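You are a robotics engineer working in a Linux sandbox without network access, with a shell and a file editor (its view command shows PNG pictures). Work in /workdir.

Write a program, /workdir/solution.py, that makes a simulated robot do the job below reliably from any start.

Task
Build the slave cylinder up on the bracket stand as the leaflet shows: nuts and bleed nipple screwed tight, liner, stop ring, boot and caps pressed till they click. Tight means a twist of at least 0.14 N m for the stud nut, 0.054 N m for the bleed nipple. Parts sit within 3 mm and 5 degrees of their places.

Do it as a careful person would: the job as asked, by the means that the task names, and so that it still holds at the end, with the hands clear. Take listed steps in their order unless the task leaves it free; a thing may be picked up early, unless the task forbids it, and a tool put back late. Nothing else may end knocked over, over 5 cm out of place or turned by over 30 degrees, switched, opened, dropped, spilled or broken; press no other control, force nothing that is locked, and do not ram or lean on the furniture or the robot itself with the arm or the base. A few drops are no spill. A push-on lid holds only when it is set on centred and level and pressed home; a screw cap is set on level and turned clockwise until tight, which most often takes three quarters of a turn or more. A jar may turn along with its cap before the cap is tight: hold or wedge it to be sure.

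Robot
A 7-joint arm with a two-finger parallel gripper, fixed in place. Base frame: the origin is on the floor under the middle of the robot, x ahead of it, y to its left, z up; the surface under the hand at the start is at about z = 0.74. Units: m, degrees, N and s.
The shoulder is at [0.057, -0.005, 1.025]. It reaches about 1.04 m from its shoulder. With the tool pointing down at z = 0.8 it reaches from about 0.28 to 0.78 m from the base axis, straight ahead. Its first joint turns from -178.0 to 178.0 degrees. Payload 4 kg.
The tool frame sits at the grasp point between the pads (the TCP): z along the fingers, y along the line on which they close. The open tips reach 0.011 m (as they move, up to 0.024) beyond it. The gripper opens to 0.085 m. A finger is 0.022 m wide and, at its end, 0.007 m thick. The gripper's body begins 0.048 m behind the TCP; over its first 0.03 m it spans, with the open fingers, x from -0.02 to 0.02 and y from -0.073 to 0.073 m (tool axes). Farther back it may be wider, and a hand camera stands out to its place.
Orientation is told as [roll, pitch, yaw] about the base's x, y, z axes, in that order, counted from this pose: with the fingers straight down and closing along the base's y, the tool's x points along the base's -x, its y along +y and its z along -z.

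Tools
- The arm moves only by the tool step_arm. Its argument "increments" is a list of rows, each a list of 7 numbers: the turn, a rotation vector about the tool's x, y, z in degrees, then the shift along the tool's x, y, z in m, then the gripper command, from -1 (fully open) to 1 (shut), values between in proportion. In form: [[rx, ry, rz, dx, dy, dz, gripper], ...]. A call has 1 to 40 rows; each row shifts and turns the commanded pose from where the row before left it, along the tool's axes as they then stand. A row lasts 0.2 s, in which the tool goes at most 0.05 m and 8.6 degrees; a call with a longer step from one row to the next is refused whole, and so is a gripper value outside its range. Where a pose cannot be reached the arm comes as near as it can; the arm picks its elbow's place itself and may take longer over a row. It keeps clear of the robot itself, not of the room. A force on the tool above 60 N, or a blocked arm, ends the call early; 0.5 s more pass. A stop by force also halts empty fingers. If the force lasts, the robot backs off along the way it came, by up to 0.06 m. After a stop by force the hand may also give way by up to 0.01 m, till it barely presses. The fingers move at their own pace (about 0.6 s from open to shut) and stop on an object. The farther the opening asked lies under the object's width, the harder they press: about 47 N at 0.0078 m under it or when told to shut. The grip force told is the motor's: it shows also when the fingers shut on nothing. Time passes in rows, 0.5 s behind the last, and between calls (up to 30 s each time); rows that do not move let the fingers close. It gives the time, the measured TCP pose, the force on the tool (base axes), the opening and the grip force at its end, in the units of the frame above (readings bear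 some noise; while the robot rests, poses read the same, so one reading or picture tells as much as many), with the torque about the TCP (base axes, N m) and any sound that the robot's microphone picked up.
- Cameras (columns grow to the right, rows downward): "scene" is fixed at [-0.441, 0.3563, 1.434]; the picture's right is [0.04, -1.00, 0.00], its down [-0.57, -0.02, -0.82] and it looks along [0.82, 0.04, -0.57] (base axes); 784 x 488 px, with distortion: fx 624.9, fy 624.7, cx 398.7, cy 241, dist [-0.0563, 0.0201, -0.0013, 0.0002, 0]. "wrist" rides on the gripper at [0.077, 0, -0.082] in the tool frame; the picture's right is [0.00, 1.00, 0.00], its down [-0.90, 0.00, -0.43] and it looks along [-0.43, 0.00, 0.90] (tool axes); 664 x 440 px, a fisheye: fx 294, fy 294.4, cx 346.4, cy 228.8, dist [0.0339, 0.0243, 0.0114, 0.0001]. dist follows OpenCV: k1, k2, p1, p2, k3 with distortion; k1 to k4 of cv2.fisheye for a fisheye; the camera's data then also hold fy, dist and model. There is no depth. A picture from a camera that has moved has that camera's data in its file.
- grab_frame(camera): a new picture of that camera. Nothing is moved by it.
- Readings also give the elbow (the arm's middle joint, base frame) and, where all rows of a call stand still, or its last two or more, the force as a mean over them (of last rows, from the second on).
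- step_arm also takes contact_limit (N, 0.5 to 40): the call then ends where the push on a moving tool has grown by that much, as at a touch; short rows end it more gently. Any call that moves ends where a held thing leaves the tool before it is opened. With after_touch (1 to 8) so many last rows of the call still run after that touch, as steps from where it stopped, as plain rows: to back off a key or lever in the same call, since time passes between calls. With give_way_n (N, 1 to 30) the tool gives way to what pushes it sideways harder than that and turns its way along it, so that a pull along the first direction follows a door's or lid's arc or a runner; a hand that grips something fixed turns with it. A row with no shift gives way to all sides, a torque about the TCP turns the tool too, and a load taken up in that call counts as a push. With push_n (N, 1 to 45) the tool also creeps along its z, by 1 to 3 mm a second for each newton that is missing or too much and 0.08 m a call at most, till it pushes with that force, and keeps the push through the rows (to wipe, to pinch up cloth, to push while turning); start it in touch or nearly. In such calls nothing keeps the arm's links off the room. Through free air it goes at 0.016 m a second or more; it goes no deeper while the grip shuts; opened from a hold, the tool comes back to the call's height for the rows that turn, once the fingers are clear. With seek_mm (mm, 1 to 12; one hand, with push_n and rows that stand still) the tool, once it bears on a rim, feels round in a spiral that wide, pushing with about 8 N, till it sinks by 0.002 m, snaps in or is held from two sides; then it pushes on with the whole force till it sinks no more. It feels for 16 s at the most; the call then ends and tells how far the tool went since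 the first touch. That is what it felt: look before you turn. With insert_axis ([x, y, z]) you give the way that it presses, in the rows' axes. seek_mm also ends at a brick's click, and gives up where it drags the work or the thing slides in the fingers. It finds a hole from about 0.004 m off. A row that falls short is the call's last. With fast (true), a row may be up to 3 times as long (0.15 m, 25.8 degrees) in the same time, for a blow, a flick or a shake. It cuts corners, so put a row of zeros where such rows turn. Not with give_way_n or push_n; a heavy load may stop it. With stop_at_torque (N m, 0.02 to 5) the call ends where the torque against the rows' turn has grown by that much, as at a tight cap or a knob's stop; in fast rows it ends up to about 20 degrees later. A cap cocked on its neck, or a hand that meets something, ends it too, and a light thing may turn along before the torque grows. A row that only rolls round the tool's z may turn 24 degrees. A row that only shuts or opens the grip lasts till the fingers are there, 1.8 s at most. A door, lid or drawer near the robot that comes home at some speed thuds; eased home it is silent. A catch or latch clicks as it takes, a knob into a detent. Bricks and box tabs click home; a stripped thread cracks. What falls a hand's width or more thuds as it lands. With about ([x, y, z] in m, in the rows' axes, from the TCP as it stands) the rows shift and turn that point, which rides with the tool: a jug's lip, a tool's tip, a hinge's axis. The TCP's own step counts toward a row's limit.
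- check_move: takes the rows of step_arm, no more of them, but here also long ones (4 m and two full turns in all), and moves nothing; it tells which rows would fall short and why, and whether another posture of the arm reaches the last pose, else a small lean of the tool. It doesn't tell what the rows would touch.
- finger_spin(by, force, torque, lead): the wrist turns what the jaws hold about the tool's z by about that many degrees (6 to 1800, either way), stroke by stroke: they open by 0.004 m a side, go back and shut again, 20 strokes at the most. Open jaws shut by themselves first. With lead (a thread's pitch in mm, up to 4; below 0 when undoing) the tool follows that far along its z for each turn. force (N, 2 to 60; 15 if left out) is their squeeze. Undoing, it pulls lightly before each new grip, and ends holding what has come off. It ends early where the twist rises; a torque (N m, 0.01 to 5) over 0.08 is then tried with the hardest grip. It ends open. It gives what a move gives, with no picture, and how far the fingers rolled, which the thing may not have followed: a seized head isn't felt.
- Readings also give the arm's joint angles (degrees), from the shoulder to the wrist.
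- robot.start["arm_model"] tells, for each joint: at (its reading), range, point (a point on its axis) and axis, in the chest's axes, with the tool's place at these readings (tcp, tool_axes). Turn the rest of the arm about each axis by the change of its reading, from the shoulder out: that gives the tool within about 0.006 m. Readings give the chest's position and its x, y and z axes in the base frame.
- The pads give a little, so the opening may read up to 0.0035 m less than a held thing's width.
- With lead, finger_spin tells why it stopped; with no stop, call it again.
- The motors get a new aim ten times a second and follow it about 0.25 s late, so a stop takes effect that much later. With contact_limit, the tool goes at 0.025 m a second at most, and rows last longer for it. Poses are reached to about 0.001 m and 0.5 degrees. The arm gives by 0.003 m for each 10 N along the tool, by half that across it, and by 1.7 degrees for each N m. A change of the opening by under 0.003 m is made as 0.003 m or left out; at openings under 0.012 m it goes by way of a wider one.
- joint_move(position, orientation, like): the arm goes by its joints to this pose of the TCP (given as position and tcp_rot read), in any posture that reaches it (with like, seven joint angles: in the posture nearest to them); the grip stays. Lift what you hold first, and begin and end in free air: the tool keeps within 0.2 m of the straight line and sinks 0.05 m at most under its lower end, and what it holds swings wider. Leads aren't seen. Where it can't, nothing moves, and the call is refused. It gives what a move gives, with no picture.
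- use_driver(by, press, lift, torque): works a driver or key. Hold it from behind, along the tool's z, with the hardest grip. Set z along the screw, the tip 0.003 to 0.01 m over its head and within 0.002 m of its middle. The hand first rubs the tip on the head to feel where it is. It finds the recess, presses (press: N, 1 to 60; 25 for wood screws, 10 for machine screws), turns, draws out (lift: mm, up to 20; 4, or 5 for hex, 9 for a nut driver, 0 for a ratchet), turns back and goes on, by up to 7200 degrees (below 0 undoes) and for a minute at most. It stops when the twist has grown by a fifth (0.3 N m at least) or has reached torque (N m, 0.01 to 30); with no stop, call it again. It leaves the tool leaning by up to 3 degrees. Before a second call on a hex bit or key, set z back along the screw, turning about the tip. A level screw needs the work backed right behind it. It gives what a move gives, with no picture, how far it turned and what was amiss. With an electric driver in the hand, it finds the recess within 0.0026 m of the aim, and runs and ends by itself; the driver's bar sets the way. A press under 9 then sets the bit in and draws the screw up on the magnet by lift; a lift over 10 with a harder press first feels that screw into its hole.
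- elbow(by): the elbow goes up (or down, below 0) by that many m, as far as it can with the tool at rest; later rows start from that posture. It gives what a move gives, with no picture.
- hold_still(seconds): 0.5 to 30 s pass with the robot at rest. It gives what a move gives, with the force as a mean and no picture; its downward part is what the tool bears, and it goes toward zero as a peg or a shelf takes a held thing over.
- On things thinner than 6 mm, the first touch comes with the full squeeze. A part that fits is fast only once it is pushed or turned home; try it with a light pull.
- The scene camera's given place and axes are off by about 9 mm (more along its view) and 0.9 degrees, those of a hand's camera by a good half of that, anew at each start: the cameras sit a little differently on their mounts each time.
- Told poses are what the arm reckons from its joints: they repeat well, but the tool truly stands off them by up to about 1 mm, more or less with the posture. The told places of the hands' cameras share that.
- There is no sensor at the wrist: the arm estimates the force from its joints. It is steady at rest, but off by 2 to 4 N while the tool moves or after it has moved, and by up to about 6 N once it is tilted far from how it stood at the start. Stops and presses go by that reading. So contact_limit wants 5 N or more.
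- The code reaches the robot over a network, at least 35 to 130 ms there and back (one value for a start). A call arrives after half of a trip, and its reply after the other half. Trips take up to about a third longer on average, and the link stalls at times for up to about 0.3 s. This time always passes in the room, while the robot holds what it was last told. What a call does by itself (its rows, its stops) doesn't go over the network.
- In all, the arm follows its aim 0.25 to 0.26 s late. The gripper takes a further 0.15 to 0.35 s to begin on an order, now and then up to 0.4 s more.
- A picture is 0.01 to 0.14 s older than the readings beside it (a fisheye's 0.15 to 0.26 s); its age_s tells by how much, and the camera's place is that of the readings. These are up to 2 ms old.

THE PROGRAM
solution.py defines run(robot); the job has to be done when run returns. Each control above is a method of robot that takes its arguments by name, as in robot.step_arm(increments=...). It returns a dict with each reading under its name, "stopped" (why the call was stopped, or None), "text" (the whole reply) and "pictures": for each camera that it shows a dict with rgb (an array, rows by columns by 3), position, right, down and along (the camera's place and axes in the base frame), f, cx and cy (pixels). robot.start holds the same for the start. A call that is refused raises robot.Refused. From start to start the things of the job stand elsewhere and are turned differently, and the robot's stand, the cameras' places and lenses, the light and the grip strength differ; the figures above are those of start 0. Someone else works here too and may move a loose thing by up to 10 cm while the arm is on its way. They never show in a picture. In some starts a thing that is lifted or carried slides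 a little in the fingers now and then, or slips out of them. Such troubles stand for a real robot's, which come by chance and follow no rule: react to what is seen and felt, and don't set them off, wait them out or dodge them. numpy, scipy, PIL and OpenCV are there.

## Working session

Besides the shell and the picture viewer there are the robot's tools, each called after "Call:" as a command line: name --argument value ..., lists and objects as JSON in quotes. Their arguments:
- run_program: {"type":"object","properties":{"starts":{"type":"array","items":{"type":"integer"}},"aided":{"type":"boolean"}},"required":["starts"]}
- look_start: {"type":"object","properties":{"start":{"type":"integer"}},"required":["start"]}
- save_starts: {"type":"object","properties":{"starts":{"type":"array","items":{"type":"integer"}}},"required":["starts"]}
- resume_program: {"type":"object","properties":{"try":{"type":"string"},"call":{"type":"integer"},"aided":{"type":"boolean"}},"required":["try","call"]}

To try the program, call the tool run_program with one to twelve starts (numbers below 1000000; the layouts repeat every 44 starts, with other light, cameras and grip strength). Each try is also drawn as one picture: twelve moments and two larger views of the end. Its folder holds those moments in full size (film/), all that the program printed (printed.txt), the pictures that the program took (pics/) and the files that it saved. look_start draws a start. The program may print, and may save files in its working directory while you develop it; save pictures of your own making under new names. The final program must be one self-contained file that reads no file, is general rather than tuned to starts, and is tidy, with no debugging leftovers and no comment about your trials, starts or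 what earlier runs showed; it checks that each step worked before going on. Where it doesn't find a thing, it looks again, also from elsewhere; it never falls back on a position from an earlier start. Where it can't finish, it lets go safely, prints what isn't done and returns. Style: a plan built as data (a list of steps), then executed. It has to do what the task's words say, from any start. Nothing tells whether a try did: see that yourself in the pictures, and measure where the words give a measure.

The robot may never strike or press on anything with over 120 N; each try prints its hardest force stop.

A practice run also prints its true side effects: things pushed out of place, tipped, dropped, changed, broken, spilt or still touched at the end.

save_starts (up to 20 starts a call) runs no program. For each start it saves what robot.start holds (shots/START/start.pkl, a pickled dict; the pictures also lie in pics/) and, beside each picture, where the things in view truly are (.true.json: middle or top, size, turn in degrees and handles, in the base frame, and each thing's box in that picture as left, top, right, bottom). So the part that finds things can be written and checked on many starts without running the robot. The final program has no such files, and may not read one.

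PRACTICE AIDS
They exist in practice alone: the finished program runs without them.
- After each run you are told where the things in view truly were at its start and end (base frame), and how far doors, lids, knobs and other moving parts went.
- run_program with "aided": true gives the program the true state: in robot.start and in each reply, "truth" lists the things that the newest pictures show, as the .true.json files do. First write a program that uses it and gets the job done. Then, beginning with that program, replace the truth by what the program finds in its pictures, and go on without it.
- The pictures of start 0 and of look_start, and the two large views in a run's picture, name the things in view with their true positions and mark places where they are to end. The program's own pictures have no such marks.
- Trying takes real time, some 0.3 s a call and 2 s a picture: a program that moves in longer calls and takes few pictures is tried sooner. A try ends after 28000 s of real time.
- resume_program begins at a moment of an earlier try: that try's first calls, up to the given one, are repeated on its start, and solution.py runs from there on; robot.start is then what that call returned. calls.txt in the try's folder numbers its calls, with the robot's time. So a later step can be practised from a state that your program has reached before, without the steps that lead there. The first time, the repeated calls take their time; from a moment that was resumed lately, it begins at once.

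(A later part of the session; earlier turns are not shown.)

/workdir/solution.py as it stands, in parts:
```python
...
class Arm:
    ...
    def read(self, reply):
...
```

View /workdir/pics/t.png

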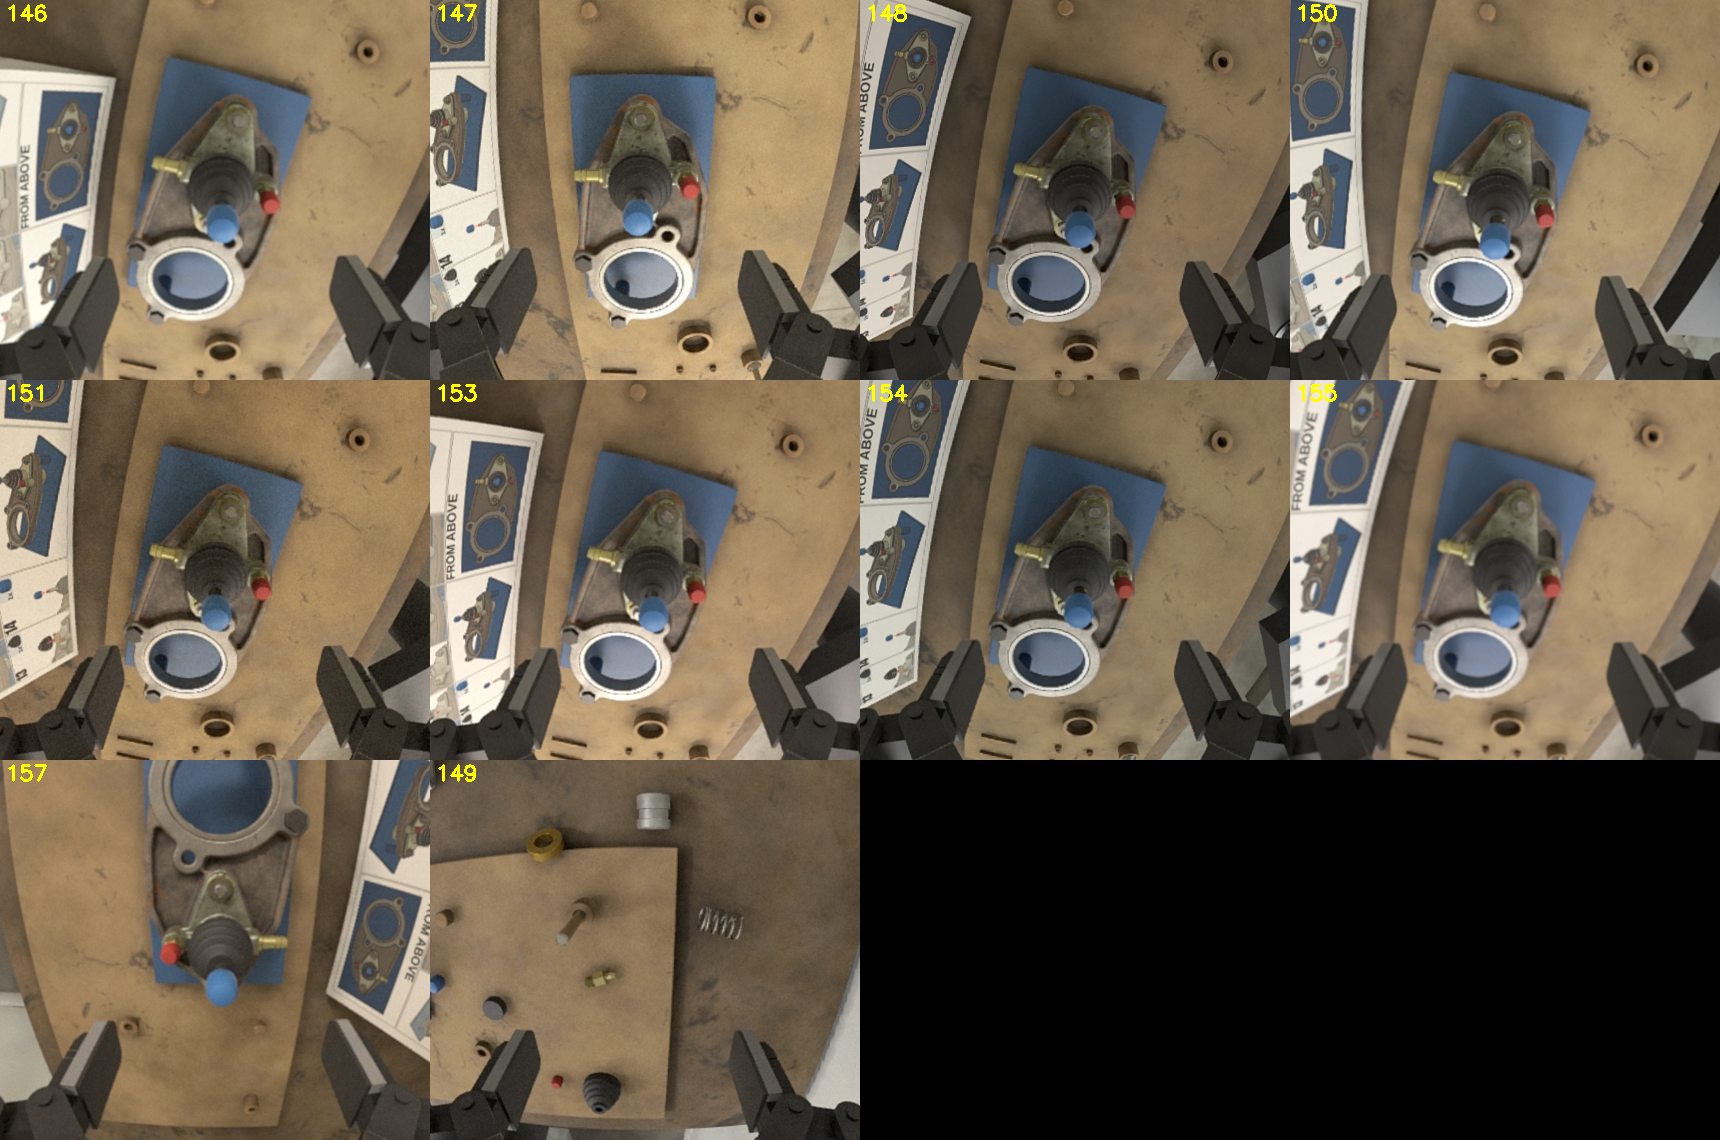

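```bash
cd /workdir; cat dev/mk.sh; dev/mk.sh src/*.py; echo ---; awk 'length>130' solution.py | head; echo ---; diff dev/solution_088.py solution.py; echo ---; python -c "import ast;ast.parse(open('solution.py').read());import solution;print('ok')"; wc -l solution.py; grep -n "truth\|open(\|imwrite\|np.save\|pickle" solution.py | head
```

```text
#!/bin/bash
# mk.sh extra.py : src/a..  + extra -> solution.py
cd /workdir; cat "$@" > solution.py; python3 -c "import ast;ast.parse(open('solution.py').read())"
---
---
1237,1238c1237,1243
<         self.mount, self.board, self.stand = calibrate(views, self.mount, None, stand)
<         if min(match(views, board_edges, self.board), match(views, stand_edges, self.stand)) < .45:
---
>         for skew in (0, 8, -8, 16, -16):  # the blue base tells the stand's turn only roughly
>             self.mount, self.board, self.stand = calibrate(views, Pose(), None, stand * Pose(R=turn(Z * skew)))
>             if min(match(views, board_edges, self.board), match(views, stand_edges, self.stand)) >= .45:
>                 break
>             for view in views:
>                 view.remount(Pose())
>         else:
---
ok
2064 solution.py
```

```bash
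cd /workdir; sed -n 1205,1262p solution.py; grep -n "self.mount" solution.py; ls -d */ | head -30; nproc; uptime
```

```text
                    and clearance(pose, WIDE, prisms, self.load) > 12):
                return pose
        return None

    def look_down(self, frame, x, y, height, side):
        """A picture from high above a place of the frame, the camera toward side."""
        pose = raised(Pose(frame((x, y, height)), axes(-Z, frame.R @ heading(side))), 0)
        if pose is None:
            pose = raised(Pose(frame((x, y, height)), axes(-Z, frame.R @ heading(side / 2))), 0)
        if self.leaflet:
            self.travel(pose, WIDE if self.load is None else None)
        elif self.arm.swing(pose):
            self.go(WIDE, pose)
        else:
            raise Trouble('there is no way to a view of the bench')
        return self.look()

    def survey(self):
        """Finds the stand, calibrates the camera on board and stand, and looks for all parts."""
        arm = self.arm
        stand, _ = locate_stand(View(arm.reply['pictures']['wrist'], arm.pose, arm.gap, self.mount))
        for attempt in range(6):
            side = min((0, 180), key=lambda b: angle(stand.R @ heading(b), arm.pose.x))
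            view = self.look_down(stand, 30, -60, 280, side)
            expected, (stand, share) = stand, locate_stand(view)
            if share > .15 and norm(stand.t - expected.t) < 40:
                break
            if share < .1:
                stand = Pose((*heading(50 - 50 * (attempt % 3))[:2] * 550, BOARD_LEVEL), turn(Z * (-40 - 50 * (attempt % 3))))
        else:
            raise Trouble('the stand is not to be seen')
        views = [view] + [self.look_down(stand, *place) for place in SURVEY]
        for skew in (0, 8, -8, 16, -16):  # the blue base tells the stand's turn only roughly
            self.mount, self.board, self.stand = calibrate(views, Pose(), None, stand * Pose(R=turn(Z * skew)))
            if min(match(views, board_edges, self.board), match(views, stand_edges, self.stand)) >= .45:
                break
            for view in views:
                view.remount(Pose())
        else:
            raise Trouble('board and stand do not fit their outlines')
        self.wood = wood_colour(views, self.board)
        for view in views:
            view.board, view.wood = self.board, self.wood
        self.leaflet = locate_leaflet(views, self.board)
        for part in sorted(self.parts, key=lambda part: PLAINEST_FIRST.index(part.kind)):
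            part.seen = self.search(part, views)

    def move_stand(self, stand):
        for part in self.parts:
            if part.fitted:
                part.seen.pose = stand * self.stand.inverse() * part.seen.pose
        self.stand = stand

    def find_stand(self):
        """Looks for the stand anew from high above."""
        for side in (0, 180, 90, -90):
            view = self.look_down(self.stand, 30, -60, 280, side)
            stand = sought(view, self.mounted_edges, locate_stand(view)[0], 15)
1105:        self.mount, self.wood = Pose(), 0
1132:        view = View(self.arm.picture(), self.arm.pose, self.arm.gap, self.mount)
1225:        stand, _ = locate_stand(View(arm.reply['pictures']['wrist'], arm.pose, arm.gap, self.mount))
1238:            self.mount, self.board, self.stand = calibrate(views, Pose(), None, stand * Pose(R=turn(Z * skew)))
1262:            stand = sought(view, self.mounted_edges, locate_stand(view)[0], 15)
1263:            if match([view], self.mounted_edges, stand) > .4:
1720:        stand = fit_pose([view], self.mounted_edges, self.stand, moves(0, 1, 5), (6, 3, 2, 2))
1722:        if match([view], self.mounted_edges, stand) < .3 or low and shift > 4.5:
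1913:        known = self.stand(self.mounted_edges(self.stand.local(eye))[0])
dev/
exp/
pics/
runs/
shots/
src/
start0/
2
 17:52:36 up  9:56,  0 users,  load average: 0.26, 0.12, 0.21
```

```bash
cd /workdir; for d in $(ls -dt tries/* 2>/dev/null | head -40); do echo "$d $(stat -c '%w | %y' $d | cut -c12-19,50-58) $(wc -l < $d/calls.txt 2>/dev/null)"; done; cat dev/e39.py
```

```text
PLAN[0].finish=[SEEN]
def run(robot):
    f=Fitter(robot,PLAN); f.survey(); print([p.kind.name for p in f.parts if not p.seen]); f.fit(f.parts[0]); f.free_hand(); print('gasket fitted')
```

```bash
cd /workdir; ls -t runs | head -5; for d in $(ls -dt runs/* | head -45); do echo "$d birth $(stat -c '%w' $d | cut -c12-19) mod $(stat -c '%y' $d | cut -c12-19) n=$(ls $d | wc -l)"; done; ls runs/$(ls -t runs | head -1)
```

```text
088_start150
088_start148
088_start151
088_start154
088_start147
runs/088_start150 birth 16:35:36 mod 17:28:02 n=6
runs/088_start148 birth 16:36:12 mod 17:27:36 n=6
runs/088_start151 birth 16:36:12 mod 17:26:22 n=6
runs/088_start154 birth 16:36:38 mod 17:25:59 n=6
runs/088_start147 birth 16:35:35 mod 17:24:54 n=6
runs/088_start155 birth 16:36:42 mod 17:23:44 n=6
runs/088_start146 birth 16:35:36 mod 17:23:40 n=6
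runs/088_start149 birth 16:36:42 mod 17:23:37 n=6
runs/088_start157 birth 16:36:10 mod 17:22:23 n=6
runs/088_start153 birth 16:35:34 mod 17:19:20 n=6
runs/088_start156 birth 16:36:12 mod 17:05:29 n=6
runs/088_start152 birth 16:36:42 mod 16:37:56 n=6
runs/087_start0 birth 16:13:20 mod 16:33:18 n=13
runs/087_start137 birth 16:13:25 mod 16:33:16 n=13
runs/087_start36 birth 16:13:23 mod 16:32:59 n=13
runs/087_start1 birth 16:13:52 mod 16:30:23 n=13
runs/087_start128 birth 16:12:36 mod 16:23:40 n=11
runs/087_start10 birth 16:12:43 mod 16:21:31 n=10
runs/087_start21 birth 16:13:15 mod 16:21:05 n=10
runs/087_start142 birth 16:13:57 mod 16:20:19 n=13
runs/087_start14 birth 16:12:44 mod 16:17:32 n=10
runs/087_start38 birth 16:12:43 mod 16:17:09 n=10
runs/086_start10 birth 15:56:43 mod 16:08:09 n=10
runs/086_start142 birth 15:56:59 mod 16:05:02 n=13
runs/086_start128 birth 15:56:58 mod 16:04:34 n=13
runs/086_start137 birth 15:57:15 mod 16:04:05 n=9
runs/086_start1 birth 15:57:16 mod 16:04:05 n=9
runs/086_start36 birth 15:56:58 mod 16:03:59 n=9
runs/086_start7 birth 15:56:43 mod 16:03:52 n=9
runs/086_start139 birth 15:56:59 mod 16:03:30 n=11
runs/086_start38 birth 15:56:43 mod 16:02:34 n=10
runs/086_start14 birth 15:57:15 mod 16:01:45 n=10
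runs/086_start21 birth 15:56:43 mod 16:01:35 n=10
runs/085_start137 birth 14:36:15 mod 15:49:03 n=6
runs/085_start133 birth 14:37:13 mod 15:38:28 n=6
runs/085_start128 birth 14:37:13 mod 15:35:25 n=6
runs/085_start136 birth 14:36:52 mod 15:34:53 n=6
runs/085_start141 birth 14:37:16 mod 15:33:09 n=6
runs/085_start145 birth 14:36:47 mod 15:32:37 n=6
runs/085_start144 birth 14:36:15 mod 15:32:21 n=6
runs/085_start138 birth 14:37:15 mod 15:30:24 n=6
runs/085_start140 birth 14:36:15 mod 15:29:15 n=6
runs/085_start143 birth 14:36:12 mod 15:27:50 n=6
runs/085_start142 birth 14:36:49 mod 15:17:53 n=6
runs/085_start139 birth 14:36:52 mod 15:10:00 n=6
calls.txt
film
film.png
pics
printed.txt
solution.py
```

```bash
cd /workdir; cp solution.py dev/solution_final.py; dev/mk.sh src/*.py dev/e39.py; tail -5 solution.py
```

```text
    print('Not fitted: ' + ', '.join(left) if left else 'The slave cylinder is built.')

PLAN[0].finish=[SEEN]
def run(robot):
    f=Fitter(robot,PLAN); f.survey(); print([p.kind.name for p in f.parts if not p.seen]); f.fit(f.parts[0]); f.free_hand(); print('gasket fitted')
```

Call:
run_program --starts '[152]'

```text
start 152: the program ran to its end; ended at 115 s after 43 calls; force stops 0; side effects: none; picture: runs/089_start152/film.png
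truly, at the start (base frame, m): flange gasket middle [0.164, 0.663, 0.761], turned -45.0 degrees; cylinder barrel middle [0.17, 0.5, 0.793], turned -45.0 degrees; thick washer middle [0.085, 0.601, 0.761], turned -45.0 degrees; thick washer middle [0.12, 0.566, 0.761], turned -45.0 degrees; return spring middle [0.502, 0.305, 0.769], turned -124.0 degrees; cup seal middle [0.66, 0.152, 0.757], turned 7.0 degrees; cylinder piston middle [0.477, 0.269, 0.765], turned -48.0 degrees; clutch rod middle [0.636, 0.205, 0.789], turned -45.0 degrees; steel liner middle [0.244, 0.576, 0.76], turned -45.0 degrees; stud nut middle [0.046, 0.562, 0.763], turned -45.0 degrees; stud nut middle [0.081, 0.527, 0.763], turned -45.0 degrees; brass stop ring middle [0.452, 0.069, 0.756], turned -111.0 degrees; bleed nipple middle [0.561, 0.06, 0.758], turned -177.0 degrees; red dust cap middle [0.699, 0.167, 0.758], turned -56.0 degrees; rubber boot middle [0.554, 0.257, 0.77], turned -122.0 degrees; blue rod tip middle [0.48, 0.192, 0.76], turned -47.0 degrees
truly, at the end (base frame, m): flange gasket middle [0.414, 0.359, 0.821], turned -45.0 degrees; cylinder barrel middle [0.17, 0.5, 0.793], turned -45.0 degrees; thick washer middle [0.085, 0.601, 0.761], turned -45.0 degrees; thick washer middle [0.12, 0.566, 0.761], turned -45.0 degrees; return spring middle [0.502, 0.305, 0.769], turned -124.0 degrees; cup seal middle [0.66, 0.152, 0.757], turned 7.0 degrees; cylinder piston middle [0.477, 0.269, 0.765], turned -48.0 degrees; clutch rod middle [0.636, 0.205, 0.789], turned -45.0 degrees; steel liner middle [0.244, 0.576, 0.76], turned -45.0 degrees; stud nut middle [0.046, 0.562, 0.763], turned -45.0 degrees; stud nut middle [0.081, 0.527, 0.763], turned -45.0 degrees; brass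 stop ring middle [0.452, 0.069, 0.756], turned -111.0 degrees; bleed nipple middle [0.561, 0.06, 0.758], turned -177.0 degrees; red dust cap middle [0.699, 0.167, 0.758], turned -56.0 degrees; rubber boot middle [0.554, 0.257, 0.77], turned -122.0 degrees; blue rod tip middle [0.48, 0.192, 0.76], turned -47.0 degrees
[]
gasket fitted
```

```bash
cd /workdir; cp dev/solution_final.py solution.py; diff dev/solution_088.py solution.py; tail -25 solution.py; cat runs/089_start152/printed.txt
```

```text
1237,1238c1237,1243
<         self.mount, self.board, self.stand = calibrate(views, self.mount, None, stand)
<         if min(match(views, board_edges, self.board), match(views, stand_edges, self.stand)) < .45:
---
>         for skew in (0, 8, -8, 16, -16):  # the blue base tells the stand's turn only roughly
>             self.mount, self.board, self.stand = calibrate(views, Pose(), None, stand * Pose(R=turn(Z * skew)))
>             if min(match(views, board_edges, self.board), match(views, stand_edges, self.stand)) >= .45:
>                 break
>             for view in views:
>                 view.remount(Pose())
>         else:
    Step(SPRING, bore(23.2), (35, 72), [SUNK], BARREL),
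    Step(SEAL, bore(57), (25, 39.5), [SUNK], BARREL, slant=25),
    Step(PISTON, bore(66.6), (1, 20), [SUNK, SEEN], BARREL),
    Step(RING, bore(95), (.5, 4), [clicked(0), SEEN], BARREL),
    Step(NIPPLE, bore(78.6, y=BOSS[1]), (3, 4.6), [NIPPLE_TIGHT], BARREL),
    Step(CAP, bore(98, y=BOSS[1]), (2, 3.5), [clicked(0), SEEN], BARREL),
    Step(ROD, bore(79), (1, 19), [SEEN], BARREL),
    Step(BOOT, bore(91.8), (2, 18), [clicked(10.5), SEEN], ROD),
    Step(TIP, bore(142.4), (0, 2), [clicked(0), SEEN], BARREL, thrust=40, slant=55),
]


def run(robot):
    fitter = Fitter(robot, PLAN)
    try:
        fitter.survey()
        for part in fitter.parts:
            fitter.fit(part)
    except (Trouble, robot.Refused) as trouble:
        print(f'Stopped: {trouble}.')
    if fitter.leaflet:
        with contextlib.suppress(Trouble, robot.Refused):
            fitter.free_hand()
    left = [part.kind.name for part in fitter.parts if not part.fitted]
    print('Not fitted: ' + ', '.join(left) if left else 'The slave cylinder is built.')
[]
gasket fitted
```

View /workdir/runs/089_start152/film.png

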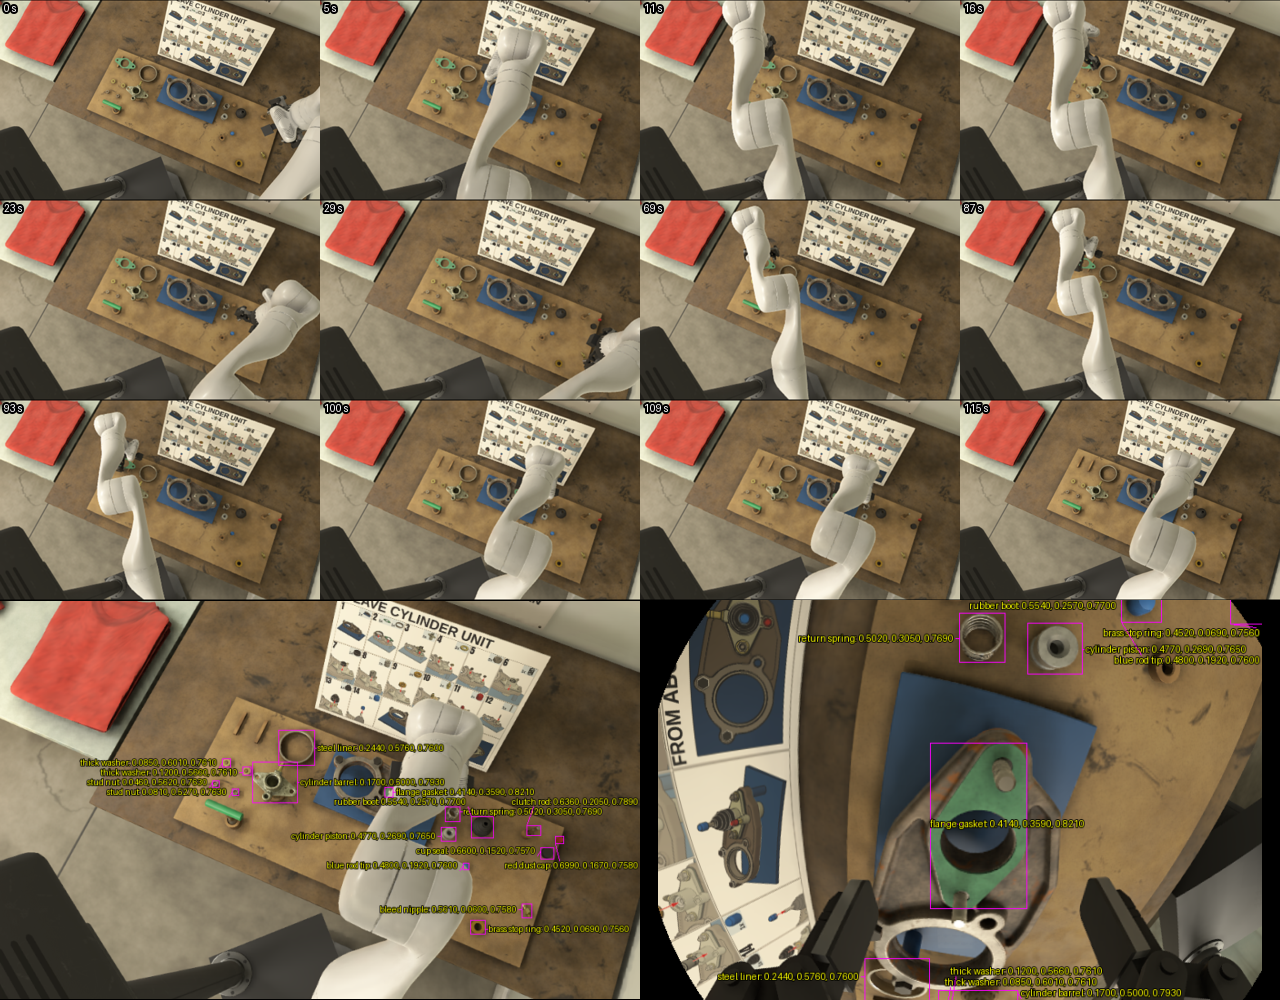

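```bash
cd /workdir; cat src/*.py | cmp - solution.py && echo "full program in place"; grep -c "^def run" solution.py; grep -c "gasket fitted" solution.py; python3 -c "import solution; print(len(solution.PLAN), 'steps')"
```

```text
full program in place
1
0
16 steps
```

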